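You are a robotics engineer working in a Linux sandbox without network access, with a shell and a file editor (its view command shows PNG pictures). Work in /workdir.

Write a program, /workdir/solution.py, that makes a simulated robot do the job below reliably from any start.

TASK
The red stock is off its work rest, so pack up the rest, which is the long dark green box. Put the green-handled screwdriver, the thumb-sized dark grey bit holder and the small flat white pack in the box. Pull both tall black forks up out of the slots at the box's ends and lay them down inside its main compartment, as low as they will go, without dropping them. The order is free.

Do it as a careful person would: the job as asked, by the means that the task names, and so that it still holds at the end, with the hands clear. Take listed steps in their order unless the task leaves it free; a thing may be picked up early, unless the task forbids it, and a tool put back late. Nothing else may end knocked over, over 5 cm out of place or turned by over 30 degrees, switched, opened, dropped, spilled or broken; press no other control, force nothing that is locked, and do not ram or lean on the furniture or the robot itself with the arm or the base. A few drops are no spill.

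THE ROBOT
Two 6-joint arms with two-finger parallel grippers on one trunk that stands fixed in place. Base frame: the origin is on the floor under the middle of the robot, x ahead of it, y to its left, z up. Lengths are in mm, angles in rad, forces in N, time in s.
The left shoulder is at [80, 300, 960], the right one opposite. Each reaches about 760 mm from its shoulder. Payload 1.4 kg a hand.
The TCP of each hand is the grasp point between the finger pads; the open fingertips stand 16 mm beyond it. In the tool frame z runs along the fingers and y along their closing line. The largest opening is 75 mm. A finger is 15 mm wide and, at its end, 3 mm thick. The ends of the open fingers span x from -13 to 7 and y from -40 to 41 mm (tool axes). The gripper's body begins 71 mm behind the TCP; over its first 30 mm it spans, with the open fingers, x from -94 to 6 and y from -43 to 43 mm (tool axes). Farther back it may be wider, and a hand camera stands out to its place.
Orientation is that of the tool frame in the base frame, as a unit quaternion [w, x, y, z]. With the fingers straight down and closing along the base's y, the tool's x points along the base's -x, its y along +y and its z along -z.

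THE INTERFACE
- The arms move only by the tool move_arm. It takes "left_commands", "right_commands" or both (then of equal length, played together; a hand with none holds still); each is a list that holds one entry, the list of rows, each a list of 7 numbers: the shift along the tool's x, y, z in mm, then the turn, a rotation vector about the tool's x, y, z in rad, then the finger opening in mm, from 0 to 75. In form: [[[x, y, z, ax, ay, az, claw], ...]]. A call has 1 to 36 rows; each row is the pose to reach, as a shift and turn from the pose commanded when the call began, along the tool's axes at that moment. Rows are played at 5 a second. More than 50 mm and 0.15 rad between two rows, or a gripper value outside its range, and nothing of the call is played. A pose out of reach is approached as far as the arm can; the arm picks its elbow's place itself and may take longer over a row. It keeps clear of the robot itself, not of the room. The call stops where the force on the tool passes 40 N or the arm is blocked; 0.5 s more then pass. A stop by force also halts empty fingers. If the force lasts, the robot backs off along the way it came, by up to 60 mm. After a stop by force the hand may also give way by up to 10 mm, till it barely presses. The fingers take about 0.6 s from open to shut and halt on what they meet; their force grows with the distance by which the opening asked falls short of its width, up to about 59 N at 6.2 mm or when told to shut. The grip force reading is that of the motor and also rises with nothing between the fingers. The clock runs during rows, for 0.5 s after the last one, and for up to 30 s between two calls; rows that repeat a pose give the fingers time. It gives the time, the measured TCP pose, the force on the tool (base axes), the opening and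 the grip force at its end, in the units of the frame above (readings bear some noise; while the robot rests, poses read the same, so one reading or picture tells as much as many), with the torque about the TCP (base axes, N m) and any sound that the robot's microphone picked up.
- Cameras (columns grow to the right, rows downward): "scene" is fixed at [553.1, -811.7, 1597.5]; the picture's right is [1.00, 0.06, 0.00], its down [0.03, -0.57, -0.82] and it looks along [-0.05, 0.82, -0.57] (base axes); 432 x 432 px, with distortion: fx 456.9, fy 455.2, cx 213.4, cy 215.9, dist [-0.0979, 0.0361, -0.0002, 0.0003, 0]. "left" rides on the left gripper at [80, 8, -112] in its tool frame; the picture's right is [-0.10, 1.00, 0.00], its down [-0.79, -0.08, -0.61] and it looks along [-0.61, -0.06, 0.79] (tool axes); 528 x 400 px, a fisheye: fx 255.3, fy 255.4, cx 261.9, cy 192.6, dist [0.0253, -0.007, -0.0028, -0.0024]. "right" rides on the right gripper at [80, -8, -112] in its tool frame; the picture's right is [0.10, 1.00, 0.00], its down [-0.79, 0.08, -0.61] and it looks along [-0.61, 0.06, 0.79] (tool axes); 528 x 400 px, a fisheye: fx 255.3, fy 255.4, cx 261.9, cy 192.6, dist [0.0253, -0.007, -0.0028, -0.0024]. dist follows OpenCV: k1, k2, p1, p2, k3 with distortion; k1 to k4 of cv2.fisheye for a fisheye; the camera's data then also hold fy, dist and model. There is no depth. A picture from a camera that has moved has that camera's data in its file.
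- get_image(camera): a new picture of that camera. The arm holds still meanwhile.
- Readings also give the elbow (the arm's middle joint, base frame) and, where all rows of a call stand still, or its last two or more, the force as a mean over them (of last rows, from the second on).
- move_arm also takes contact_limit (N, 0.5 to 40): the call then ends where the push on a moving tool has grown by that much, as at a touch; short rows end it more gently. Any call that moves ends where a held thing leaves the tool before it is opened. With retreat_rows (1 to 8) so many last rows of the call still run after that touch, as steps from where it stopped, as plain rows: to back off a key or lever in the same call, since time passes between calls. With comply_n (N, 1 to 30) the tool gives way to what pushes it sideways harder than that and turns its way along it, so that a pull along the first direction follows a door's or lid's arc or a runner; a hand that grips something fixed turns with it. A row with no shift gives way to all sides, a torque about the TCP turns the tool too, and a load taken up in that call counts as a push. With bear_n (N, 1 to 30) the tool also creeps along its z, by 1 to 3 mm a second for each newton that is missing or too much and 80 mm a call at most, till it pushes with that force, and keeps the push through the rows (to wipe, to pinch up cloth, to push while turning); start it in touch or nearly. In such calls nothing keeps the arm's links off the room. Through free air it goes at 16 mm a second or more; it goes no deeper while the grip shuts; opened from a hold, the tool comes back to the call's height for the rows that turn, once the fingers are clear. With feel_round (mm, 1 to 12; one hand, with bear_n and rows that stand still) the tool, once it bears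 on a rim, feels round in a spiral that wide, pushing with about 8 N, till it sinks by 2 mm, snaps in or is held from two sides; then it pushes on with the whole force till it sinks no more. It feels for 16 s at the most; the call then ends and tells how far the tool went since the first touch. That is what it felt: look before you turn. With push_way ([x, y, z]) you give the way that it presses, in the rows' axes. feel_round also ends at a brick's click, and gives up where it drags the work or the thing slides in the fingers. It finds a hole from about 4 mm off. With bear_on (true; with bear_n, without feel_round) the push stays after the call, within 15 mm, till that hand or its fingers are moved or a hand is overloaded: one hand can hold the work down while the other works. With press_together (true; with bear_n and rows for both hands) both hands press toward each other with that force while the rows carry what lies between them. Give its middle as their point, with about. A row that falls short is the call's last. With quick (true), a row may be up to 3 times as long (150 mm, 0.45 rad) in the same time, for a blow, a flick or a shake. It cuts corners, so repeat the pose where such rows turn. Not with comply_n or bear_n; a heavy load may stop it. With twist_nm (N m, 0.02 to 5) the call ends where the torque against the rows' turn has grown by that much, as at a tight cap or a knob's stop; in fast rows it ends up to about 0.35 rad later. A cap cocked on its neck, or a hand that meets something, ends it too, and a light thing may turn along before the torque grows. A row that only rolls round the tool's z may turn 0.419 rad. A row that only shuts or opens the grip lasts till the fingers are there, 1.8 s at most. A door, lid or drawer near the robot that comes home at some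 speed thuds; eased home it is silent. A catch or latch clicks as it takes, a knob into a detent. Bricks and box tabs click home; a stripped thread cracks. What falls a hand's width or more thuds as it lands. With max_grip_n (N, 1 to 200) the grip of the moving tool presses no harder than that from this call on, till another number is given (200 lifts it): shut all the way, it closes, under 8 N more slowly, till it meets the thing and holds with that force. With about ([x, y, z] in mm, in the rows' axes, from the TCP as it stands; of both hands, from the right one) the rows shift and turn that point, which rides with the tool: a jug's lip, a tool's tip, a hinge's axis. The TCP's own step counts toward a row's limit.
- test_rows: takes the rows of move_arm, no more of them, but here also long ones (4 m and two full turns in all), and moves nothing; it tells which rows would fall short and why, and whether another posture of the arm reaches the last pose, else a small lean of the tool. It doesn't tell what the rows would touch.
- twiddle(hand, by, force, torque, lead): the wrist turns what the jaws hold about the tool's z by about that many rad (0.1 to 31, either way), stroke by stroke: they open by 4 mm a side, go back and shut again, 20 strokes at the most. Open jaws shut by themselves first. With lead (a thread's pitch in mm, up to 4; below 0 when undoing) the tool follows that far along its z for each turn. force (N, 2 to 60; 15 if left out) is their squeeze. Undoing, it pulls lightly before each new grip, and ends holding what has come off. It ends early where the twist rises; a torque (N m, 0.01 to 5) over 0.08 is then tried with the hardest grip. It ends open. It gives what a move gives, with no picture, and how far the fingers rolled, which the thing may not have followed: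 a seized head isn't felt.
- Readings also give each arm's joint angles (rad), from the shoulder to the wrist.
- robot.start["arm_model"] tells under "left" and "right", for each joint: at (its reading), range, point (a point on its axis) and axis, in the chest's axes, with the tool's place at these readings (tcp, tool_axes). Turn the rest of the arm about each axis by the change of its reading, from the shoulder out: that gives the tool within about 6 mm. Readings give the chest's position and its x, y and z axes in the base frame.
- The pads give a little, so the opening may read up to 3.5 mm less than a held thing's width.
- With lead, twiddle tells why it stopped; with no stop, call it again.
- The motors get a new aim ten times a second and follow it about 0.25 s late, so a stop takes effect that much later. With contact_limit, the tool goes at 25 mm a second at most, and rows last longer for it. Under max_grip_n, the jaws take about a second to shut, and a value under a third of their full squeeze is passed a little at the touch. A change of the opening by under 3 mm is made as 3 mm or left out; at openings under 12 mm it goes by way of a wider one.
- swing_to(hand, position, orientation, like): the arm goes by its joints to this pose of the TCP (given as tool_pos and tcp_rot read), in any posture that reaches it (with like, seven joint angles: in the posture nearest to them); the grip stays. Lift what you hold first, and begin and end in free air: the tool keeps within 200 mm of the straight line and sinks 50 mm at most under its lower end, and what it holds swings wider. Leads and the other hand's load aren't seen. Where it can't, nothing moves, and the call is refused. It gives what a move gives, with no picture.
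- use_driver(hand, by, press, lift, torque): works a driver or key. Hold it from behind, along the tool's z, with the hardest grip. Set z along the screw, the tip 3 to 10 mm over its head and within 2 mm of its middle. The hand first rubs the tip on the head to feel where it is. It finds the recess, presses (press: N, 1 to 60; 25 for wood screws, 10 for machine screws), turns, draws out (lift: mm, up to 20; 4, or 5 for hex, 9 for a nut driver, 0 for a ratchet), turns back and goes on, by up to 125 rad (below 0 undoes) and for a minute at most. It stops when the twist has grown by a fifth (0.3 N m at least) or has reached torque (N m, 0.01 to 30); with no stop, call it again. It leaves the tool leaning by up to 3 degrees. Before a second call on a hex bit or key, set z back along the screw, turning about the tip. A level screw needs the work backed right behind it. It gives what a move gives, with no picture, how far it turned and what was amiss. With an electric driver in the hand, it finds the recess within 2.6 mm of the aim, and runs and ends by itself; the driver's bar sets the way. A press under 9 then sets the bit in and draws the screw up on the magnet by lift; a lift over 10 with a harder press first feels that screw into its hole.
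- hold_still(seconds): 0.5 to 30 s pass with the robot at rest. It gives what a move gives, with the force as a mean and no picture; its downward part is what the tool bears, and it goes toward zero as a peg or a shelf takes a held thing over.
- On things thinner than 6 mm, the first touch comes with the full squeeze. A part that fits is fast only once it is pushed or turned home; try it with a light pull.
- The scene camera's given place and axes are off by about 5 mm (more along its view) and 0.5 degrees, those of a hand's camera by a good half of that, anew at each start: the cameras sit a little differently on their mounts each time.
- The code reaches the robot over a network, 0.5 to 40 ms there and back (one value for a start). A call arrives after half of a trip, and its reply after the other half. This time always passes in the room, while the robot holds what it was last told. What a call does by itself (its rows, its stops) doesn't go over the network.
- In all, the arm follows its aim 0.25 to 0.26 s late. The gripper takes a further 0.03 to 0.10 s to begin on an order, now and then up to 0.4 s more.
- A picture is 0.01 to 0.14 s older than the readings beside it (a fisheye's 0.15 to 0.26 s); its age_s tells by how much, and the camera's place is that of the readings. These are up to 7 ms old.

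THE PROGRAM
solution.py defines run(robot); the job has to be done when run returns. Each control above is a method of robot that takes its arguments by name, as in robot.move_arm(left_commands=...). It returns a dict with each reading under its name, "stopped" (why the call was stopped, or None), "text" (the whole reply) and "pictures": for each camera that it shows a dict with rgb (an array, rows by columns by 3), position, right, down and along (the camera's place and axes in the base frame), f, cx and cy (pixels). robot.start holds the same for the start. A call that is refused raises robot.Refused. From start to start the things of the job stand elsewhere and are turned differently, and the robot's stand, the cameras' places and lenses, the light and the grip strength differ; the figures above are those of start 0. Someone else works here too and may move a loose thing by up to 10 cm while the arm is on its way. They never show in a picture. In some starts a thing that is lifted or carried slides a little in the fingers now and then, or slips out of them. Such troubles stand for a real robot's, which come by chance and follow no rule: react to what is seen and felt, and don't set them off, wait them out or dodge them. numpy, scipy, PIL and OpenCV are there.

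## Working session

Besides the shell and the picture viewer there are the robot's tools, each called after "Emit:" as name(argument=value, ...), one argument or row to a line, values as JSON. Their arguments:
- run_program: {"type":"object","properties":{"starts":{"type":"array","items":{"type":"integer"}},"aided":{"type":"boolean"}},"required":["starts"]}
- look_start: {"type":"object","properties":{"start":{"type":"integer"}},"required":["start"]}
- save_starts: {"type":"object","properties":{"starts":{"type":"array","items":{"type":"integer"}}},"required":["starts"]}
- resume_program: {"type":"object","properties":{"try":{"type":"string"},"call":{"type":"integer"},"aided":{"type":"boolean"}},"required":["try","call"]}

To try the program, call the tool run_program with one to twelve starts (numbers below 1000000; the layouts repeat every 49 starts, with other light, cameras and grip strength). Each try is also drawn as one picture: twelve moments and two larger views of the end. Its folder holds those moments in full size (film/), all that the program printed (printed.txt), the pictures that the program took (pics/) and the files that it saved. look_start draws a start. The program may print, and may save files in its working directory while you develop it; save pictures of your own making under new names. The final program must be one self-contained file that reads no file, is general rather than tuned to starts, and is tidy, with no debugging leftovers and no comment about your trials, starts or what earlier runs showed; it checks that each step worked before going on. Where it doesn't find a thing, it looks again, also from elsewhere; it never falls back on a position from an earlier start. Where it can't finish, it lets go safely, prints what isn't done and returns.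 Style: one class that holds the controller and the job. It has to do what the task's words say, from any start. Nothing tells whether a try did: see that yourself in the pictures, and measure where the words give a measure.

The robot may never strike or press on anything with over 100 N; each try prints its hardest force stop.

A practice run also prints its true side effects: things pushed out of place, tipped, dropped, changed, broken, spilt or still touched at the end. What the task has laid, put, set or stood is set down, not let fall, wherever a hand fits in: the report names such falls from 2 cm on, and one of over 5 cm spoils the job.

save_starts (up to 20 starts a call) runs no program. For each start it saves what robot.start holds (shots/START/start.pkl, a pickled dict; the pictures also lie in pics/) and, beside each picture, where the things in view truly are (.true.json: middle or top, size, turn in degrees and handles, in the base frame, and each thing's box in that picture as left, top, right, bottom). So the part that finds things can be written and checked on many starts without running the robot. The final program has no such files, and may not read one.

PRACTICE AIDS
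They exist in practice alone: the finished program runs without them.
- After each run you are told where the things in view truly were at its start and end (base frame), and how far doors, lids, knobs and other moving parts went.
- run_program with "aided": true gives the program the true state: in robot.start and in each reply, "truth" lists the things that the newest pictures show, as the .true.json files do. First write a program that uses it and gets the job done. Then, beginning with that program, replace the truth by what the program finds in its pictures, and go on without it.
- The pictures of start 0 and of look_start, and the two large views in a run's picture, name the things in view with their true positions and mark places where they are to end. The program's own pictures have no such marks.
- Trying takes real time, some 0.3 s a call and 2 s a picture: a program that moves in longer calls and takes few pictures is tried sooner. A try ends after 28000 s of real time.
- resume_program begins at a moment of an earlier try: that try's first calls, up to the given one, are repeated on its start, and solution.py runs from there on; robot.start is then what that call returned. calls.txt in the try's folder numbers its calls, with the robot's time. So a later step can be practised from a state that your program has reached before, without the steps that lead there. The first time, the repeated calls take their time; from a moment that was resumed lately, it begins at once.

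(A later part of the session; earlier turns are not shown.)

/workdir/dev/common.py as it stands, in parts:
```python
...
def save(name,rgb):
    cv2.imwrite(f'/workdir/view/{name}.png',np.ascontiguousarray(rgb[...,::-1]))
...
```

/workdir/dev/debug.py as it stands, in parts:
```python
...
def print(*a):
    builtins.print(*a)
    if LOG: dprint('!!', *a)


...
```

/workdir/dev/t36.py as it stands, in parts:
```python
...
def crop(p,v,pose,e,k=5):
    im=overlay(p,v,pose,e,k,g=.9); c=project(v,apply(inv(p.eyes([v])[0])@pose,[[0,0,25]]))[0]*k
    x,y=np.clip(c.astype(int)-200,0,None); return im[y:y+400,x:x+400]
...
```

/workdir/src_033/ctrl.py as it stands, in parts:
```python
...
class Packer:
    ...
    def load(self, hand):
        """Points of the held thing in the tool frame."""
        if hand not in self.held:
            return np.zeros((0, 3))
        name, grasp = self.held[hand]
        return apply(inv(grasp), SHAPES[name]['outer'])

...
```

Emit:
run_program(
  starts=[617959,340244,731936,175532,214290,958420,249160,685123,191133,912764,442725,158220],
)

```text
start 617959: the program ran to its end; ended at 969 s after 488 calls; force stops 0; side effects: none; picture: runs/033_start617959/film.png
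truly, at the start (base frame, mm): green hex driver middle [421.0, 286.0, 911.0], turned -90.0 degrees; green range box middle [680.0, 110.0, 957.0], turned -90.0 degrees; grey bit holder middle [456.0, 87.0, 926.0], turned 155.0 degrees; white patch pack middle [497.0, -26.0, 925.0], turned -66.0 degrees; narrow rest fork middle [678.0, -150.0, 1065.0], turned -90.0 degrees; wide rest fork middle [678.0, 363.0, 1059.0], turned -90.0 degrees; yellow rag middle [490.0, 565.0, 946.0], its own corners [[479.0, 496.0, 933.0], [476.0, 615.0, 902.0], [509.0, 614.0, 901.0], [538.0, 538.0, 972.0]], 42% lying open; top tool unit drawer middle [612.0, 515.0, 779.0], slid to 0.0 (shut 0.0, open 475.0); job card middle [672.0, 680.0, 900.0], its own corners [[631.0, 741.0, 900.0], [637.0, 615.0, 900.0], [713.0, 619.0, 900.0], [707.0, 745.0, 900.0]], 100% lying open; right counter cupboard door middle [414.0, -382.0, 511.0], turned to 0.0 degrees (shut 0.0, open 108.0); second tool unit drawer middle [612.0, 515.0, 635.0], slid to 0.0 (shut 0.0, open 475.0); steel parts tray middle [700.0, -370.0, 909.0], turned -94.0 degrees
truly, at the end (base frame, mm): green hex driver middle [775.0, -13.0, 923.0], turned 1.0 degrees; green range box middle [680.0, 110.0, 957.0], turned -90.0 degrees; grey bit holder middle [615.0, 254.0, 938.0], turned 100.0 degrees; white patch pack middle [621.0, 188.0, 937.0], turned -91.0 degrees; narrow rest fork middle [719.0, -3.0, 949.0], turned 137.0 degrees; wide rest fork middle [708.0, -1.0, 924.0], turned -54.0 degrees; yellow rag middle [490.0, 565.0, 946.0], its own corners [[479.0, 496.0, 933.0], [476.0, 615.0, 902.0], [509.0, 614.0, 901.0], [538.0, 538.0, 972.0]], 42% lying open; bore solvent bottle middle [500.0, 550.0, 940.0], turned -90.0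 degrees
truly, parts that move: top tool unit drawer slides from 0 (shut) to 475 (open) mm: 0 at the start, 0 to 0 on the way, 0 at the end; right counter cupboard door turns from 0 (shut) to 108 (open) degrees: 0 at the start, 0 to 0 on the way, 0 at the end; second tool unit drawer slides from 0 (shut) to 475 (open) mm: 0 at the start, 0 to 0 on the way, 0 at the end; oil spray button slides from 0 (shut) to 3 (open) mm: -0 at the start, -0 to -0 on the way, -0 at the end; left counter cupboard door turns from 0 (shut) to 108 (open) degrees: 0 at the start, 0 to 0 on the way, 0 at the end; ink pad lid turns from 0 (shut) to 150 (open) degrees: 150 at the start, 150 to 150 on the way, 150 at the end
All is packed.

start 340244: the program ran to its end; ended at 1362 s after 673 calls; force stops 0; side effects: none; picture: runs/033_start340244/film.png
truly, at the start (base frame, mm): green hex driver middle [421.0, 186.0, 911.0], turned -90.0 degrees; green range box middle [680.0, 10.0, 957.0], turned -90.0 degrees; grey bit holder middle [477.0, 121.0, 926.0], turned 105.0 degrees; white patch pack middle [444.0, -33.0, 925.0], turned -37.0 degrees; narrow rest fork middle [678.0, -250.0, 1065.0], turned -90.0 degrees; wide rest fork middle [678.0, 263.0, 1059.0], turned -90.0 degrees; bore solvent bottle middle [500.0, 450.0, 940.0], turned -90.0 degrees; yellow rag middle [490.0, 465.0, 946.0], its own corners [[479.0, 396.0, 933.0], [476.0, 515.0, 902.0], [509.0, 514.0, 901.0], [538.0, 438.0, 972.0]], 42% lying open; top tool unit drawer middle [612.0, 415.0, 779.0], slid to 0.0 (shut 0.0, open 475.0); second tool unit drawer middle [612.0, 415.0, 635.0], slid to 0.0 (shut 0.0, open 475.0); gun oil spray can middle [684.0, 126.0, 942.0], turned -3.0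 degrees; steel parts tray middle [700.0, -470.0, 909.0], turned -94.0 degrees; right counter cupboard door middle [414.0, -482.0, 511.0], turned to 0.0 degrees (shut 0.0, open 108.0); left counter cupboard door middle [414.0, -86.0, 511.0], turned to 0.0 degrees (shut 0.0, open 108.0)
truly, at the end (base frame, mm): green hex driver middle [788.0, -83.0, 923.0], turned -179.0 degrees; green range box middle [690.0, 7.0, 957.0], turned -88.0 degrees; grey bit holder middle [633.0, 151.0, 938.0], turned 74.0 degrees; white patch pack middle [631.0, 103.0, 937.0], turned 0.0 degrees; narrow rest fork middle [738.0, -108.0, 949.0], turned -116.0 degrees; wide rest fork middle [720.0, -114.0, 924.0], turned 60.0 degrees; yellow rag middle [490.0, 465.0, 946.0], its own corners [[479.0, 396.0, 933.0], [476.0, 515.0, 902.0], [509.0, 514.0, 901.0], [538.0, 438.0, 972.0]], 42% lying open; bore solvent bottle middle [500.0, 450.0, 940.0], turned -90.0 degrees
truly, parts that move: top tool unit drawer slides from 0 (shut) to 475 (open) mm: 0 at the start, 0 to 0 on the way, 0 at the end; second tool unit drawer slides from 0 (shut) to 475 (open) mm: 0 at the start, 0 to 0 on the way, 0 at the end; right counter cupboard door turns from 0 (shut) to 108 (open) degrees: 0 at the start, 0 to 0 on the way, 0 at the end; left counter cupboard door turns from 0 (shut) to 108 (open) degrees: 0 at the start, 0 to 0 on the way, 0 at the end; oil spray button slides from 0 (shut) to 3 (open) mm: -0 at the start, -0 to -0 on the way, -0 at the end
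narrow fork: the box has moved
All is packed.

start 731936: the program ran to its end; ended at 1024 s after 506 calls; force stops 0; side effects: none; picture: runs/033_start731936/film.png
truly, at the start (base frame, mm): green hex driver middle [421.0, 86.0, 911.0], turned -90.0 degrees; green range box middle [680.0, -90.0, 957.0], turned -90.0 degrees; grey bit holder middle [401.0, -87.0, 926.0], turned -20.0 degrees; white patch pack middle [404.0, -250.0, 925.0], turned 46.0 degrees; narrow rest fork middle [678.0, -350.0, 1065.0], turned -90.0 degrees; wide rest fork middle [678.0, 163.0, 1059.0], turned -90.0 degrees; yellow rag middle [490.0, 365.0, 946.0], its own corners [[479.0, 296.0, 933.0], [476.0, 415.0, 902.0], [509.0, 414.0, 901.0], [538.0, 338.0, 972.0]], 42% lying open; bore solvent bottle middle [500.0, 350.0, 940.0], turned -90.0 degrees; top tool unit drawer middle [612.0, 315.0, 779.0], slid to 0.0 (shut 0.0, open 475.0); second tool unit drawer middle [612.0, 315.0, 635.0], slid to 0.0 (shut 0.0, open 475.0); job card middle [672.0, 480.0, 900.0], its own corners [[631.0, 541.0, 900.0], [637.0, 415.0, 900.0], [713.0, 419.0, 900.0], [707.0, 545.0, 900.0]], 100% lying open; left counter cupboard door middle [414.0, -186.0, 511.0], turned to 0.0 degrees (shut 0.0, open 108.0); right counter cupboard door middle [414.0, -582.0, 511.0], turned to 0.0 degrees (shut 0.0, open 108.0)
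truly, at the end (base frame, mm): green hex driver middle [777.0, -221.0, 923.0], turned -176.0 degrees; green range box middle [681.0, -90.0, 957.0], turned -90.0 degrees; grey bit holder middle [634.0, 56.0, 938.0], turned -30.0 degrees; white patch pack middle [627.0, -16.0, 937.0], turned 98.0 degrees; narrow rest fork middle [710.0, -199.0, 949.0], turned -95.0 degrees; wide rest fork middle [705.0, -192.0, 924.0], turned 79.0 degrees; yellow rag middle [490.0, 365.0, 946.0], its own corners [[479.0, 296.0, 933.0], [476.0, 415.0, 902.0], [509.0, 414.0, 901.0], [538.0, 338.0, 972.0]], 42% lying open
truly, parts that move: top tool unit drawer slides from 0 (shut) to 475 (open) mm: 0 at the start, 0 to 0 on the way, 0 at the end; second tool unit drawer slides from 0 (shut) to 475 (open) mm: 0 at the start, 0 to 0 on the way, 0 at the end; left counter cupboard door turns from 0 (shut) to 108 (open) degrees: 0 at the start, 0 to 0 on the way, 0 at the end; right counter cupboard door turns from 0 (shut) to 108 (open) degrees: 0 at the start, 0 to 0 on the way, 0 at the end; oil spray button slides from 0 (shut) to 3 (open) mm: -0 at the start, -0 to -0 on the way, -0 at the end
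making room: it is no longer where it was
All is packed.

start 175532: the program ran to its end; ended at 959 s after 486 calls; force stops 0; side effects: none; picture: runs/033_start175532/film.png
truly, at the start (base frame, mm): green hex driver middle [421.0, 286.0, 911.0], turned -90.0 degrees; green range box middle [680.0, 110.0, 957.0], turned -90.0 degrees; grey bit holder middle [479.0, -9.0, 926.0], turned 80.0 degrees; white patch pack middle [493.0, -143.0, 925.0], turned 45.0 degrees; narrow rest fork middle [678.0, -150.0, 1065.0], turned -90.0 degrees; wide rest fork middle [678.0, 363.0, 1059.0], turned -90.0 degrees; yellow rag middle [490.0, 565.0, 946.0], its own corners [[479.0, 496.0, 933.0], [476.0, 615.0, 902.0], [509.0, 614.0, 901.0], [538.0, 538.0, 972.0]], 42% lying open; bore solvent bottle middle [500.0, 550.0, 940.0], turned -90.0 degrees; top tool unit drawer middle [612.0, 515.0, 779.0], slid to 0.0 (shut 0.0, open 475.0); job card middle [672.0, 680.0, 900.0], its own corners [[631.0, 741.0, 900.0], [637.0, 615.0, 900.0], [713.0, 619.0, 900.0], [707.0, 745.0, 900.0]], 100% lying open; right counter cupboard door middle [414.0, -382.0, 511.0], turned to 0.0 degrees (shut 0.0, open 108.0); steel parts tray middle [700.0, -370.0, 909.0], turned -94.0 degrees; second tool unit drawer middle [612.0, 515.0, 635.0], slid to 0.0 (shut 0.0, open 475.0)
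truly, at the end (base frame, mm): green hex driver middle [775.0, -16.0, 923.0], turned 3.0 degrees; green range box middle [680.0, 110.0, 957.0], turned -90.0 degrees; grey bit holder middle [621.0, 257.0, 938.0], turned 99.0 degrees; white patch pack middle [624.0, 190.0, 937.0], turned 90.0 degrees; narrow rest fork middle [717.0, 4.0, 949.0], turned 132.0 degrees; wide rest fork middle [709.0, -5.0, 924.0], turned -56.0 degrees; yellow rag middle [490.0, 565.0, 946.0], its own corners [[479.0, 496.0, 933.0], [476.0, 615.0, 902.0], [509.0, 614.0, 901.0], [538.0, 538.0, 972.0]], 42% lying open; bore solvent bottle middle [500.0, 550.0, 940.0], turned -90.0 degrees
truly, parts that move: top tool unit drawer slides from 0 (shut) to 475 (open) mm: 0 at the start, 0 to 0 on the way, 0 at the end; right counter cupboard door turns from 0 (shut) to 108 (open) degrees: 0 at the start, 0 to 0 on the way, 0 at the end; second tool unit drawer slides from 0 (shut) to 475 (open) mm: 0 at the start, 0 to 0 on the way, 0 at the end; oil spray button slides from 0 (shut) to 3 (open) mm: -0 at the start, -0 to -0 on the way, -0 at the end; left counter cupboard door turns from 0 (shut) to 108 (open) degrees: 0 at the start, 0 to 0 on the way, 0 at the end
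All is packed.

start 214290: the program ran to its end; ended at 1096 s after 547 calls; force stops 0; side effects: none; picture: runs/033_start214290/film.png
truly, at the start (base frame, mm): green hex driver middle [371.0, 136.0, 911.0], turned -90.0 degrees; green range box middle [630.0, -40.0, 957.0], turned -90.0 degrees; grey bit holder middle [435.0, 74.0, 926.0], turned 58.0 degrees; white patch pack middle [465.0, -269.0, 925.0], turned 92.0 degrees; narrow rest fork middle [628.0, -300.0, 1065.0], turned -90.0 degrees; wide rest fork middle [628.0, 213.0, 1059.0], turned -90.0 degrees; yellow rag middle [440.0, 415.0, 946.0], its own corners [[429.0, 346.0, 933.0], [426.0, 465.0, 902.0], [459.0, 464.0, 901.0], [488.0, 388.0, 972.0]], 42% lying open; bore solvent bottle middle [450.0, 400.0, 940.0], turned -90.0 degrees; top tool unit drawer middle [562.0, 365.0, 779.0], slid to 0.0 (shut 0.0, open 475.0); gun oil spray can middle [634.0, 76.0, 942.0], turned -3.0 degrees; job card middle [622.0, 530.0, 900.0], its own corners [[581.0, 591.0, 900.0], [587.0, 465.0, 900.0], [663.0, 469.0, 900.0], [657.0, 595.0, 900.0]], 100% lying open; steel parts tray middle [650.0, -520.0, 909.0], turned -94.0 degrees
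truly, at the end (base frame, mm): green hex driver middle [725.0, -138.0, 923.0], turned -179.0 degrees; green range box middle [630.0, -40.0, 957.0], turned -90.0 degrees; grey bit holder middle [573.0, 107.0, 938.0], turned 73.0 degrees; white patch pack middle [577.0, 48.0, 937.0], turned 99.0 degrees; narrow rest fork middle [667.0, -142.0, 949.0], turned -104.0 degrees; wide rest fork middle [654.0, -149.0, 924.0], turned 72.0 degrees; yellow rag middle [440.0, 415.0, 946.0], its own corners [[429.0, 346.0, 933.0], [426.0, 465.0, 902.0], [459.0, 464.0, 901.0], [488.0, 388.0, 972.0]], 42% lying open; bore solvent bottle middle [450.0, 400.0, 940.0], turned -90.0 degrees
truly, parts that move: top tool unit drawer slides from 0 (shut) to 475 (open) mm: 0 at the start, 0 to 0 on the way, 0 at the end; oil spray button slides from 0 (shut) to 3 (open) mm: -0 at the start, -0 to -0 on the way, -0 at the end; second tool unit drawer slides from 0 (shut) to 475 (open) mm: 0 at the start, 0 to 0 on the way, 0 at the end; ink pad lid turns from 0 (shut) to 150 (open) degrees: 150 at the start, 150 to 150 on the way, 150 at the end
All is packed.

start 958420: the program ran to its end; ended at 1002 s after 508 calls; force stops 0; side effects: none; picture: runs/033_start958420/film.png
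truly, at the start (base frame, mm): green hex driver middle [421.0, 86.0, 911.0], turned -90.0 degrees; green range box middle [680.0, -90.0, 957.0], turned -90.0 degrees; grey bit holder middle [421.0, -136.0, 926.0], turned -5.0 degrees; white patch pack middle [408.0, -210.0, 925.0], turned 48.0 degrees; narrow rest fork middle [678.0, -350.0, 1065.0], turned -90.0 degrees; wide rest fork middle [678.0, 163.0, 1059.0], turned -90.0 degrees; yellow rag middle [490.0, 365.0, 946.0], its own corners [[479.0, 296.0, 933.0], [476.0, 415.0, 902.0], [509.0, 414.0, 901.0], [538.0, 338.0, 972.0]], 42% lying open; top tool unit drawer middle [612.0, 315.0, 779.0], slid to 0.0 (shut 0.0, open 475.0); second tool unit drawer middle [612.0, 315.0, 635.0], slid to 0.0 (shut 0.0, open 475.0); left counter cupboard door middle [414.0, -186.0, 511.0], turned to 0.0 degrees (shut 0.0, open 108.0); job card middle [672.0, 480.0, 900.0], its own corners [[631.0, 541.0, 900.0], [637.0, 415.0, 900.0], [713.0, 419.0, 900.0], [707.0, 545.0, 900.0]], 100% lying open; white degreaser can middle [698.0, -93.0, 938.0], turned -64.0 degrees
truly, at the end (base frame, mm): green hex driver middle [773.0, -240.0, 923.0], turned 174.0 degrees; green range box middle [680.0, -90.0, 957.0], turned -90.0 degrees; grey bit holder middle [623.0, -58.0, 938.0], turned 55.0 degrees; white patch pack middle [632.0, -11.0, 937.0], turned 97.0 degrees; narrow rest fork middle [714.0, -202.0, 949.0], turned -110.0 degrees; wide rest fork middle [700.0, -201.0, 924.0], turned 64.0 degrees; yellow rag middle [490.0, 365.0, 946.0], its own corners [[479.0, 296.0, 933.0], [476.0, 415.0, 902.0], [509.0, 414.0, 901.0], [538.0, 338.0, 972.0]], 42% lying open
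truly, parts that move: top tool unit drawer slides from 0 (shut) to 475 (open) mm: 0 at the start, 0 to 0 on the way, 0 at the end; second tool unit drawer slides from 0 (shut) to 475 (open) mm: 0 at the start, 0 to 0 on the way, 0 at the end; left counter cupboard door turns from 0 (shut) to 108 (open) degrees: 0 at the start, 0 to 0 on the way, 0 at the end; oil spray button slides from 0 (shut) to 3 (open) mm: -0 at the start, -0 to -0 on the way, -0 at the end
All is packed.

start 249160: the program ran to its end; ended at 962 s after 483 calls; force stops 0; side effects: none; picture: runs/033_start249160/film.png
truly, at the start (base frame, mm): green hex driver middle [371.0, 286.0, 911.0], turned -90.0 degrees; green range box middle [630.0, 110.0, 957.0], turned -90.0 degrees; grey bit holder middle [453.0, 130.0, 926.0], turned -149.0 degrees; white patch pack middle [465.0, 25.0, 925.0], turned -19.0 degrees; narrow rest fork middle [628.0, -150.0, 1065.0], turned -90.0 degrees; wide rest fork middle [628.0, 363.0, 1059.0], turned -90.0 degrees; bore solvent bottle middle [450.0, 550.0, 940.0], turned -90.0 degrees; yellow rag middle [440.0, 565.0, 946.0], its own corners [[429.0, 496.0, 933.0], [426.0, 615.0, 902.0], [459.0, 614.0, 901.0], [488.0, 538.0, 972.0]], 42% lying open; gun oil spray can middle [634.0, 226.0, 942.0], turned -3.0 degrees; barrelled rifle action middle [402.0, -847.0, 919.0], turned -90.0 degrees; red rifle stock middle [509.0, -742.0, 923.0], turned -90.0 degrees; oil spray button middle [630.0, 146.0, 942.0], slid to -0.0 (shut 0.0, open 3.0); white degreaser can middle [648.0, 107.0, 938.0], turned -64.0 degrees; top tool unit drawer middle [562.0, 515.0, 779.0], slid to 0.0 (shut 0.0, open 475.0); flat black jag case middle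 [706.0, 241.0, 923.0], turned -90.0 degrees; degreaser cap middle [695.0, 130.0, 938.0], turned -64.0 degrees
truly, at the end (base frame, mm): green hex driver middle [722.0, -15.0, 923.0], turned 176.0 degrees; green range box middle [630.0, 110.0, 957.0], turned -90.0 degrees; grey bit holder middle [558.0, 215.0, 938.0], turned -150.0 degrees; white patch pack middle [576.0, 226.0, 937.0], turned 1.0 degrees; narrow rest fork middle [663.0, -1.0, 949.0], turned 150.0 degrees; wide rest fork middle [654.0, -9.0, 924.0], turned -45.0 degrees; yellow rag middle [440.0, 565.0, 946.0], its own corners [[429.0, 496.0, 933.0], [426.0, 615.0, 902.0], [459.0, 614.0, 901.0], [488.0, 538.0, 972.0]], 42% lying open; bore solvent bottle middle [450.0, 550.0, 940.0], turned -90.0 degrees
truly, parts that move: oil spray button slides from 0 (shut) to 3 (open) mm: -0 at the start, -0 to -0 on the way, -0 at the end; top tool unit drawer slides from 0 (shut) to 475 (open) mm: 0 at the start, 0 to 0 on the way, 0 at the end; second tool unit drawer slides from 0 (shut) to 475 (open) mm: 0 at the start, 0 to 0 on the way, 0 at the end; left counter cupboard door turns from 0 (shut) to 108 (open) degrees: 0 at the start, 0 to 0 on the way, 0 at the end
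All is packed.

start 685123: the program ran to its end; ended at 1035 s after 516 calls; force stops 0; side effects: none; picture: runs/033_start685123/film.png
truly, at the start (base frame, mm): green hex driver middle [371.0, 136.0, 911.0], turned -90.0 degrees; green range box middle [630.0, -40.0, 957.0], turned -90.0 degrees; grey bit holder middle [423.0, 31.0, 926.0], turned 115.0 degrees; white patch pack middle [373.0, -184.0, 925.0], turned -1.0 degrees; narrow rest fork middle [628.0, -300.0, 1065.0], turned -90.0 degrees; wide rest fork middle [628.0, 213.0, 1059.0], turned -90.0 degrees; yellow rag middle [440.0, 415.0, 946.0], its own corners [[429.0, 346.0, 933.0], [426.0, 465.0, 902.0], [459.0, 464.0, 901.0], [488.0, 388.0, 972.0]], 42% lying open; bore solvent bottle middle [450.0, 400.0, 940.0], turned -90.0 degrees; top tool unit drawer middle [562.0, 365.0, 779.0], slid to 0.0 (shut 0.0, open 475.0); gun oil spray can middle [634.0, 76.0, 942.0], turned -3.0 degrees; job card middle [622.0, 530.0, 900.0], its own corners [[581.0, 591.0, 900.0], [587.0, 465.0, 900.0], [663.0, 469.0, 900.0], [657.0, 595.0, 900.0]], 100% lying open; steel parts tray middle [650.0, -520.0, 909.0], turned -94.0 degrees
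truly, at the end (base frame, mm): green hex driver middle [724.0, -143.0, 923.0], turned 180.0 degrees; green range box middle [630.0, -40.0, 957.0], turned -90.0 degrees; grey bit holder middle [567.0, 102.0, 938.0], turned -141.0 degrees; white patch pack middle [575.0, 38.0, 937.0], turned -80.0 degrees; narrow rest fork middle [668.0, -151.0, 949.0], turned -107.0 degrees; wide rest fork middle [654.0, -154.0, 924.0], turned 68.0 degrees; yellow rag middle [440.0, 415.0, 946.0], its own corners [[429.0, 346.0, 933.0], [426.0, 465.0, 902.0], [459.0, 464.0, 901.0], [488.0, 388.0, 972.0]], 42% lying open; bore solvent bottle middle [450.0, 400.0, 940.0], turned -90.0 degrees
truly, parts that move: top tool unit drawer slides from 0 (shut) to 475 (open) mm: 0 at the start, 0 to 0 on the way, 0 at the end; oil spray button slides from 0 (shut) to 3 (open) mm: -0 at the start, -0 to -0 on the way, -0 at the end
All is packed.

start 191133: the program ran to its end; ended at 1031 s after 512 calls; force stops 0; side effects: none; picture: runs/033_start191133/film.png
truly, at the start (base frame, mm): green hex driver middle [421.0, 286.0, 911.0], turned -90.0 degrees; green range box middle [680.0, 110.0, 957.0], turned -90.0 degrees; grey bit holder middle [417.0, 130.0, 926.0], turned -89.0 degrees; white patch pack middle [482.0, 18.0, 925.0], turned -104.0 degrees; narrow rest fork middle [678.0, -150.0, 1065.0], turned -90.0 degrees; wide rest fork middle [678.0, 363.0, 1059.0], turned -90.0 degrees; yellow rag middle [490.0, 565.0, 946.0], its own corners [[479.0, 496.0, 933.0], [476.0, 615.0, 902.0], [509.0, 614.0, 901.0], [538.0, 538.0, 972.0]], 42% lying open; bore solvent bottle middle [500.0, 550.0, 940.0], turned -90.0 degrees; top tool unit drawer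 middle [612.0, 515.0, 779.0], slid to 0.0 (shut 0.0, open 475.0); right counter cupboard door middle [414.0, -382.0, 511.0], turned to 0.0 degrees (shut 0.0, open 108.0); steel parts tray middle [700.0, -370.0, 909.0], turned -94.0 degrees; job card middle [672.0, 680.0, 900.0], its own corners [[631.0, 741.0, 900.0], [637.0, 615.0, 900.0], [713.0, 619.0, 900.0], [707.0, 745.0, 900.0]], 100% lying open; second tool unit drawer middle [612.0, 515.0, 635.0], slid to 0.0 (shut 0.0, open 475.0)
truly, at the end (base frame, mm): green hex driver middle [771.0, 49.0, 923.0], turned 4.0 degrees; green range box middle [680.0, 110.0, 957.0], turned -90.0 degrees; grey bit holder middle [618.0, 256.0, 938.0], turned -37.0 degrees; white patch pack middle [616.0, 207.0, 937.0], turned -90.0 degrees; narrow rest fork middle [717.0, 0.0, 949.0], turned 138.0 degrees; wide rest fork middle [704.0, 2.0, 924.0], turned -53.0 degrees; yellow rag middle [490.0, 565.0, 946.0], its own corners [[479.0, 496.0, 933.0], [476.0, 615.0, 902.0], [509.0, 614.0, 901.0], [538.0, 538.0, 972.0]], 42% lying open; bore solvent bottle middle [500.0, 550.0, 940.0], turned -90.0 degrees
truly, parts that move: top tool unit drawer slides from 0 (shut) to 475 (open) mm: 0 at the start, 0 to 0 on the way, 0 at the end; right counter cupboard door turns from 0 (shut) to 108 (open) degrees: 0 at the start, 0 to 0 on the way, 0 at the end; second tool unit drawer slides from 0 (shut) to 475 (open) mm: 0 at the start, 0 to 0 on the way, 0 at the end; oil spray button slides from 0 (shut) to 3 (open) mm: -0 at the start, -0 to -0 on the way, -0 at the end; left counter cupboard door turns from 0 (shut) to 108 (open) degrees: 0 at the start, 0 to 0 on the way, 0 at the end
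All is packed.

start 912764: the program ran to its end; ended at 1044 s after 519 calls; force stops 0; side effects: none; picture: runs/033_start912764/film.png
truly, at the start (base frame, mm): green hex driver middle [421.0, 286.0, 911.0], turned -90.0 degrees; green range box middle [680.0, 110.0, 957.0], turned -90.0 degrees; grey bit holder middle [519.0, -26.0, 926.0], turned 90.0 degrees; white patch pack middle [443.0, 93.0, 925.0], turned 121.0 degrees; narrow rest fork middle [678.0, -150.0, 1065.0], turned -90.0 degrees; wide rest fork middle [678.0, 363.0, 1059.0], turned -90.0 degrees; yellow rag middle [490.0, 565.0, 946.0], its own corners [[479.0, 496.0, 933.0], [476.0, 615.0, 902.0], [509.0, 614.0, 901.0], [538.0, 538.0, 972.0]], 42% lying open; bore solvent bottle middle [500.0, 550.0, 940.0], turned -90.0 degrees; top tool unit drawer middle [612.0, 515.0, 779.0], slid to 0.0 (shut 0.0, open 475.0); right counter cupboard door middle [414.0, -382.0, 511.0], turned to 0.0 degrees (shut 0.0, open 108.0); steel parts tray middle [700.0, -370.0, 909.0], turned -94.0 degrees; job card middle [672.0, 680.0, 900.0], its own corners [[631.0, 741.0, 900.0], [637.0, 615.0, 900.0], [713.0, 619.0, 900.0], [707.0, 745.0, 900.0]], 100% lying open; second tool unit drawer middle [612.0, 515.0, 635.0], slid to 0.0 (shut 0.0, open 475.0)
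truly, at the end (base frame, mm): green hex driver middle [775.0, -11.0, 923.0], turned 5.0 degrees; green range box middle [680.0, 110.0, 957.0], turned -90.0 degrees; grey bit holder middle [619.0, 259.0, 938.0], turned 92.0 degrees; white patch pack middle [625.0, 197.0, 937.0], turned 90.0 degrees; narrow rest fork middle [718.0, 7.0, 949.0], turned 140.0 degrees; wide rest fork middle [709.0, -3.0, 924.0], turned -51.0 degrees; yellow rag middle [490.0, 565.0, 946.0], its own corners [[479.0, 496.0, 933.0], [476.0, 615.0, 902.0], [509.0, 614.0, 901.0], [538.0, 538.0, 972.0]], 42% lying open; bore solvent bottle middle [500.0, 550.0, 940.0], turned -90.0 degrees
truly, parts that move: top tool unit drawer slides from 0 (shut) to 475 (open) mm: 0 at the start, 0 to 0 on the way, 0 at the end; right counter cupboard door turns from 0 (shut) to 108 (open) degrees: 0 at the start, 0 to 0 on the way, 0 at the end; second tool unit drawer slides from 0 (shut) to 475 (open) mm: 0 at the start, 0 to 0 on the way, 0 at the end; oil spray button slides from 0 (shut) to 3 (open) mm: -0 at the start, -0 to -0 on the way, -0 at the end; left counter cupboard door turns from 0 (shut) to 108 (open) degrees: 0 at the start, 0 to 0 on the way, 0 at the end
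All is packed.

start 442725: the program ran to its end; ended at 1035 s after 516 calls; force stops 0; side effects: none; picture: runs/033_start442725/film.png
truly, at the start (base frame, mm): green hex driver middle [371.0, 136.0, 911.0], turned -90.0 degrees; green range box middle [630.0, -40.0, 957.0], turned -90.0 degrees; grey bit holder middle [455.0, -49.0, 926.0], turned -94.0 degrees; white patch pack middle [358.0, -255.0, 925.0], turned -47.0 degrees; narrow rest fork middle [628.0, -300.0, 1065.0], turned -90.0 degrees; wide rest fork middle [628.0, 213.0, 1059.0], turned -90.0 degrees; yellow rag middle [440.0, 415.0, 946.0], its own corners [[429.0, 346.0, 933.0], [426.0, 465.0, 902.0], [459.0, 464.0, 901.0], [488.0, 388.0, 972.0]], 42% lying open; bore solvent bottle middle [450.0, 400.0, 940.0], turned -90.0 degrees; top tool unit drawer middle [562.0, 365.0, 779.0], slid to 0.0 (shut 0.0, open 475.0); gun oil spray can middle [634.0, 76.0, 942.0], turned -3.0 degrees; job card middle [622.0, 530.0, 900.0], its own corners [[581.0, 591.0, 900.0], [587.0, 465.0, 900.0], [663.0, 469.0, 900.0], [657.0, 595.0, 900.0]], 100% lying open; steel parts tray middle [650.0, -520.0, 909.0], turned -94.0 degrees
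truly, at the end (base frame, mm): green hex driver middle [725.0, -133.0, 923.0], turned -179.0 degrees; green range box middle [630.0, -40.0, 957.0], turned -90.0 degrees; grey bit holder middle [567.0, 101.0, 938.0], turned -95.0 degrees; white patch pack middle [577.0, 35.0, 937.0], turned -81.0 degrees; narrow rest fork middle [669.0, -147.0, 955.0], turned -168.0 degrees; wide rest fork middle [648.0, -157.0, 924.0], turned 39.0 degrees; yellow rag middle [440.0, 415.0, 946.0], its own corners [[429.0, 346.0, 933.0], [426.0, 465.0, 902.0], [459.0, 464.0, 901.0], [488.0, 388.0, 972.0]], 42% lying open; bore solvent bottle middle [450.0, 400.0, 940.0], turned -90.0 degrees
truly, parts that move: top tool unit drawer slides from 0 (shut) to 475 (open) mm: 0 at the start, 0 to 0 on the way, 0 at the end; oil spray button slides from 0 (shut) to 3 (open) mm: -0 at the start, -0 to -0 on the way, -0 at the end; left counter cupboard door turns from 0 (shut) to 108 (open) degrees: 0 at the start, 0 to 0 on the way, 0 at the end
All is packed.

start 158220: the program ran to its end; ended at 969 s after 490 calls; force stops 0; side effects: none; picture: runs/033_start158220/film.png
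truly, at the start (base frame, mm): green hex driver middle [421.0, 286.0, 911.0], turned -90.0 degrees; green range box middle [680.0, 110.0, 957.0], turned -90.0 degrees; grey bit holder middle [453.0, 141.0, 926.0], turned -13.0 degrees; white patch pack middle [429.0, 58.0, 925.0], turned -93.0 degrees; narrow rest fork middle [678.0, -150.0, 1065.0], turned -90.0 degrees; wide rest fork middle [678.0, 363.0, 1059.0], turned -90.0 degrees; yellow rag middle [490.0, 565.0, 946.0], its own corners [[479.0, 496.0, 933.0], [476.0, 615.0, 902.0], [509.0, 614.0, 901.0], [538.0, 538.0, 972.0]], 42% lying open; bore solvent bottle middle [500.0, 550.0, 940.0], turned -90.0 degrees; top tool unit drawer middle [612.0, 515.0, 779.0], slid to 0.0 (shut 0.0, open 475.0); right counter cupboard door middle [414.0, -382.0, 511.0], turned to 0.0 degrees (shut 0.0, open 108.0); steel parts tray middle [700.0, -370.0, 909.0], turned -94.0 degrees; job card middle [672.0, 680.0, 900.0], its own corners [[631.0, 741.0, 900.0], [637.0, 615.0, 900.0], [713.0, 619.0, 900.0], [707.0, 745.0, 900.0]], 100% lying open; second tool unit drawer middle [612.0, 515.0, 635.0], slid to 0.0 (shut 0.0, open 475.0)
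truly, at the end (base frame, mm): green hex driver middle [774.0, -4.0, 923.0], turned 3.0 degrees; green range box middle [680.0, 110.0, 957.0], turned -90.0 degrees; grey bit holder middle [627.0, 255.0, 938.0], turned -80.0 degrees; white patch pack middle [623.0, 211.0, 937.0], turned -89.0 degrees; narrow rest fork middle [719.0, 1.0, 949.0], turned 133.0 degrees; wide rest fork middle [708.0, 7.0, 924.0], turned -55.0 degrees; yellow rag middle [490.0, 565.0, 946.0], its own corners [[479.0, 496.0, 933.0], [476.0, 615.0, 902.0], [509.0, 614.0, 901.0], [538.0, 538.0, 972.0]], 42% lying open; bore solvent bottle middle [500.0, 550.0, 940.0], turned -90.0 degrees
truly, parts that move: top tool unit drawer slides from 0 (shut) to 475 (open) mm: 0 at the start, 0 to 0 on the way, 0 at the end; right counter cupboard door turns from 0 (shut) to 108 (open) degrees: 0 at the start, 0 to 0 on the way, 0 at the end; second tool unit drawer slides from 0 (shut) to 475 (open) mm: 0 at the start, 0 to 0 on the way, 0 at the end; oil spray button slides from 0 (shut) to 3 (open) mm: -0 at the start, -0 to -0 on the way, -0 at the end; left counter cupboard door turns from 0 (shut) to 108 (open) degrees: 0 at the start, 0 to 0 on the way, 0 at the end
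All is packed.
```

```bash
cd /workdir; ls runs/033_start442725/pics | tail -8; ls runs/033_start442725/film; cat dev/sheet.py; tail -5 runs/033_start340244/calls.txt; ls runs/033_start340244/pics | wc -l
```

```text
525_right.json
525_right.png
526_scene.json
526_scene.png
552_right.json
552_right.png
556_right.json
556_right.png
00_0s.png
01_44s.png
02_85s.png
03_166s.png
04_253s.png
05_349s.png
06_502s.png
07_603s.png
08_746s.png
09_839s.png
10_944s.png
11_1035s.png
import sys
from PIL import Image, ImageDraw
import numpy as np
run,out=sys.argv[1:3]; names=sys.argv[3:]; cols=3
ims=[]
for n in names:
    m=Image.open(f'/workdir/runs/{run}/pics/{n}.png').convert('RGB')
    m=Image.fromarray((255*(np.array(m)/255.)**.6).astype('uint8')).resize((528,400) if 'scene' not in n else (400,400)); ImageDraw.Draw(m).text((4,4),n,fill=(255,255,0)); ims.append(m)
W=Image.new('RGB',(528*cols,400*((len(ims)+cols-1)//cols)))
for i,m in enumerate(ims): W.paste(m,(528*(i%cols),400*(i//cols)))
W.save('/workdir/view/'+out)
669 1346.4 s move_arm
670 1351.1 s move_arm
671 1352.4 s hold_still
672 1352.4 s get_image
673 1361.7 s move_arm
180
```

View /workdir/runs/033_start442725/film.png

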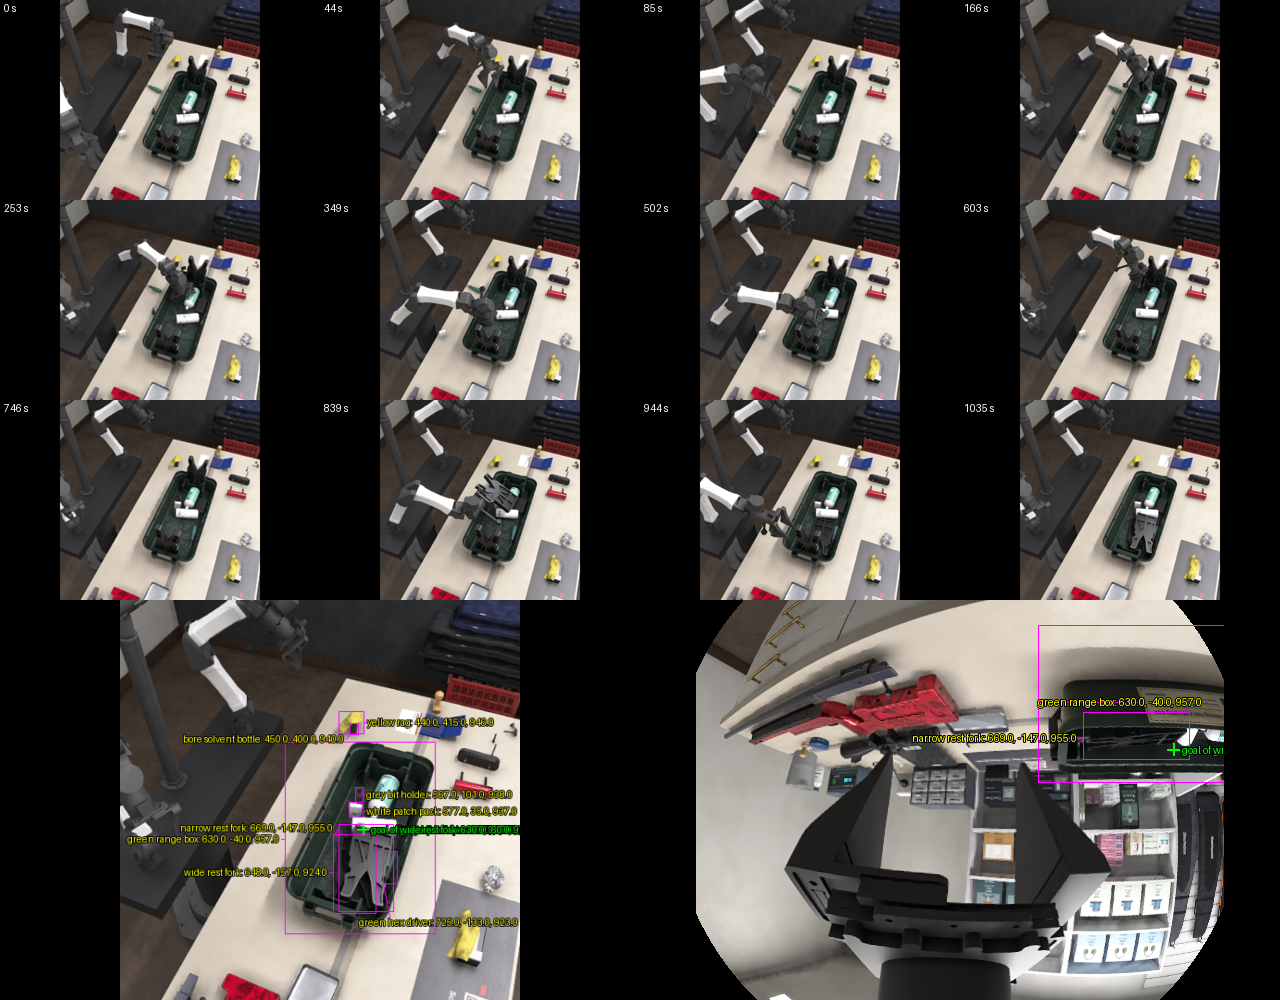

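View /workdir/runs/033_start340244/film.png

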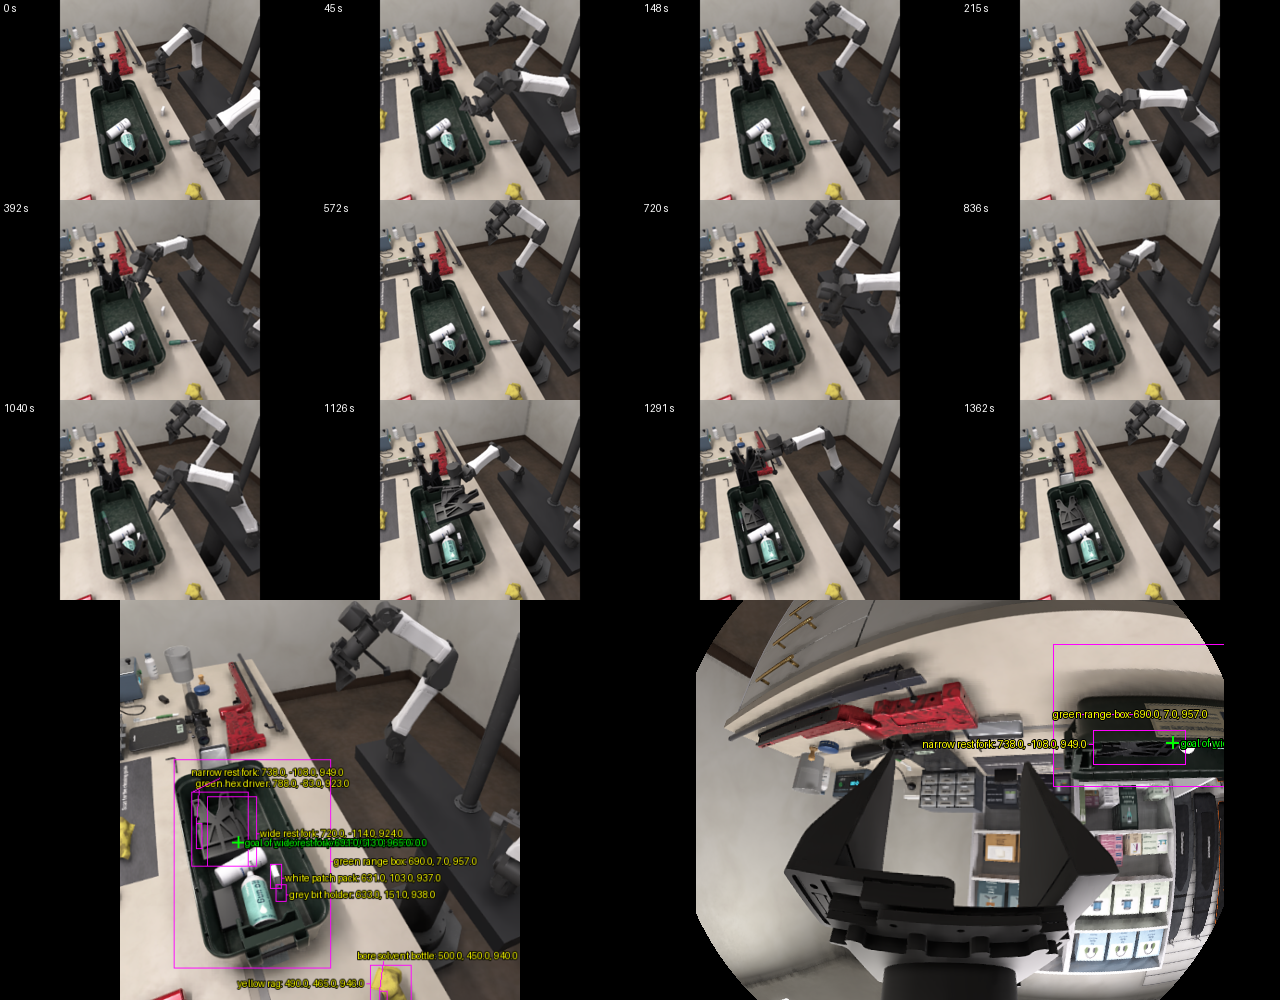

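```bash
cd /workdir && ls runs/033_start442725/pics/*.png | tail -14 | xargs -n1 basename; python3 - <<'E'
from PIL import Image
import numpy as np,glob
fs=sorted(glob.glob('/workdir/runs/033_start442725/pics/*_right.png'))
W=Image.new('RGB',(1584,1200))
pick=[fs[-1],fs[-2]]
for i,f in enumerate(pick):
    m=Image.open(f).convert('RGB'); m=Image.fromarray((255*(np.array(m)/255.)**.55).astype('uint8')).resize((792,600),Image.LANCZOS); W.paste(m,(792*i,0))
W.crop((0,0,1584,600)).save('/workdir/view/a.png')
E
```

```text
446_scene.png
462_right.png
463_scene.png
467_right.png
468_scene.png
499_right.png
503_right.png
504_scene.png
521_right.png
522_scene.png
525_right.png
526_scene.png
552_right.png
556_right.png
```

View /workdir/view/a.png

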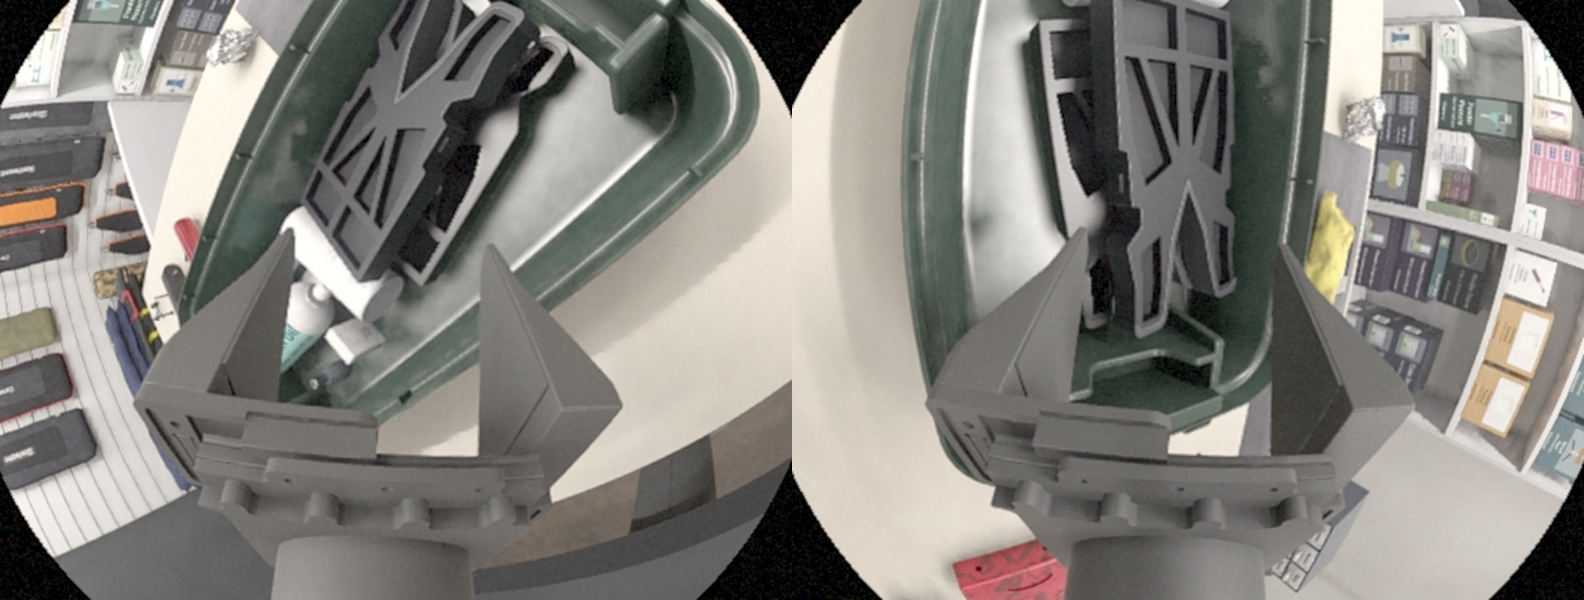

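```bash
cd /workdir && cat > dev/t71.py <<'E'
import pickle,glob,sys,numpy as np
for d in sorted(sum([glob.glob(f'/workdir/runs/{r}*') for r in sys.argv[1:]],[])):
    try: log=pickle.load(open(d+'/log.pkl','rb'))
    except Exception: continue
    prev=None
    for i,(n,a,r,_) in enumerate(log):
        for t in r.get('truth') or []:
            if 'range box' in t['name']:
                c=np.r_[t['centre'][:2],t['yaw']]
                if prev is not None and abs(c-prev[1]).max()>=1.5: print(d[-16:],prev[0],i,c-prev[1])
                prev=i,c
E
python3 dev/t71.py 032 030 026 024 021; grep -n -E '# (release|hand over|held|lowered|look after|item|tool)' runs/032_start331571/debug.txt | cut -c1-120 | tail -40
```

```text
uns/024_start158 408 409 [2. 0. 0.]
uns/024_start158 409 410 [ 4. -1.  1.]
uns/024_start184 545 546 [2. 0. 0.]
/032_start331571 504 505 [3. 0. 1.]
257:   # item screwdriver right -25.857537090191517 [ -74.2   14.7    1.8    7.9    7.    70.4 -127.5   52.1   31.9  -45
258:   # item screwdriver left -134.27834919469933 [  -6.    40.8    0.    -4.     7.    20.  -100.8   47.    -0.4  -44.
259:   # item screwdriver left 0.834320962042477 [302.2  37.6   0.    0.    7.   -1.9 156.1  47.7 -34.   18.4   9.2]
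303:   # lowered 1.8882001804149215
338:   # item screwdriver right -25.926789049428013 [ -24.4   13.     0.8   10.     6.9   69.7 -123.6   52.3   37.2  -45
339:   # item screwdriver left -80.09008735658279 [-32.5  51.7  -0.2   9.9   5.9  20.1 -60.6  60.9  29.3 -44.3  27.6]
385:   # lowered 7.71411653503428
400:   # look after screwdriver 0.35 [ 64.  -89.3  24.5] [-0.3  0.9 -0. ]
405:   # look after screwdriver 0.35 [ 64.  -89.3  24.5] [-0.3  0.9 -0. ]
407:   # item bit holder left -12.352673238104448 [-159.    31.5    8.7    5.     7.   -59.1  148.     1.6   -2.1   -0.4
452:   # lowered 0.38816155238428596
466:   # look after bit holder 0.48333333333333334 [-76.5 156.1  21.8] [-0.9  0.4  0. ]
468:   # item pack left -3.9251559829213134 [-78.8  38.8 -23.1  17.    0.4 -58.7 106.5   1.9  -1.8   0.3   1. ]
512:   # lowered 5.487090415682049
525:   # look after pack 0.9230769230769231 [-61.3 109.6  37. ] [0. 0. 1.]
527:   # release wide fork right 1.0 -96.124067461898 [ 2.6 40.  38.4 17.5 35.1  7.  18.8 20.1  2.4] [[  10.  -122.5   2
528:   # release wide fork right -1.0 -119.40571661424866 [ 2.8 87.2 30.  14.4 41.2 11.9  0.3 18.3 -8.9] [[  10.  -107.5
529:   # release wide fork left 1.0 -184.3049744114375 [  7.8 144.4  33.9  18.3  41.3  16.7  19.8  -3.6 -21.8] [[  35.  
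530:   # release wide fork left -1.0 -1032.9323738683338 [  7.2 129.6  42.   -7.2  35.6   4.  -14.3  20.7  -4.6] [[  35.
557:   # held 0.42452830188679247 [-2.6 -0.  -2.6  0.   1.5  0.3]
558:   # release wide fork left 1.0 -553.3088958018419 [  0.4  60.3  40.3  37.7  49.3  12.   -6.8  14.9 -12.2] [[   0.  
559:   # release wide fork left -1.0 -2121.856070928539 [ 7.6 42.6 32.  17.1 33.4  4.   0.2 -0.1 -0. ] [[  35.  -112.5  
560:   # hand over -4.795932314216961 [-102.5   34.   214.3    6.1    1.    87.8]
588:   # held 0.3867924528301887 [ 3.7 -0.2 -1.7 -0.1 -0.  -0. ]
589:   # release wide fork right 1.0 -94.90115443474721 [  2.9 111.3  23.4 -21.   35.5   6.1  18.5  20.8   2.1] [[  10. 
590:   # release wide fork right -1.0 -122.79075628614211 [  7.7 128.6  30.  -15.5  40.    4.   -2.5  16.8   9.2] [[  35
596:   # held 0.2158273381294964 [1.1 0.2 0.8 0.1 2.5 0. ]
610:   # lowered 6.891708502554108
630:   # look after wide fork 0.5054945054945055 [  20.8 -114.6   23.4] [-0.2  1.  -0. ]
632:   # release narrow fork left 1.0 -197.28857403324653 [  7.3 160.   30.5  15.7  23.1   4.   13.3  -1.  -22.9] [[  35
633:   # release narrow fork left -1.0 -186.052987266711 [  7.8  47.3  27.7 -29.2  27.    7.7 -14.7  20.1  -0.5] [[  35.
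634:   # release narrow fork right 1.0 -184.88550095531846 [  7.7 101.3  32.5  10.1  23.    4.   12.6  16.2  11.7] [[  3
635:   # release narrow fork right -1.0 -178.7182199908364 [ 7.3 95.4 35.  12.6 26.4  5.8 -9.5 14.5  2.9] [[  35.  -102.
661:   # held 0.32653061224489793 [-1.4  0.   2.   0.   2.   0.1]
662:   # release narrow fork right 1.0 -184.7580507604008 [  7.6 138.3  37.9   7.2  23.2   4.    7.8  16.1  12. ] [[  35
663:   # release narrow fork right -1.0 -178.54534431194807 [ 7.1 74.3 40.4 34.8 26.6  5.7 -8.3 15.9  1.1] [[  35.  -102
669:   # held 0.24817518248175183 [-0.6  0.2 -1.6  0.  -0.1 -0.1]
681:   # lowered 3.399303740138678
699:   # look after narrow fork 0.3111111111111111 [  37.9 -120.9   49.9] [ 0.1 -1.   0. ]
705:   # look after narrow fork 0.35625 [  35.1 -120.3   50.8] [ 0. -1.  0.]
```

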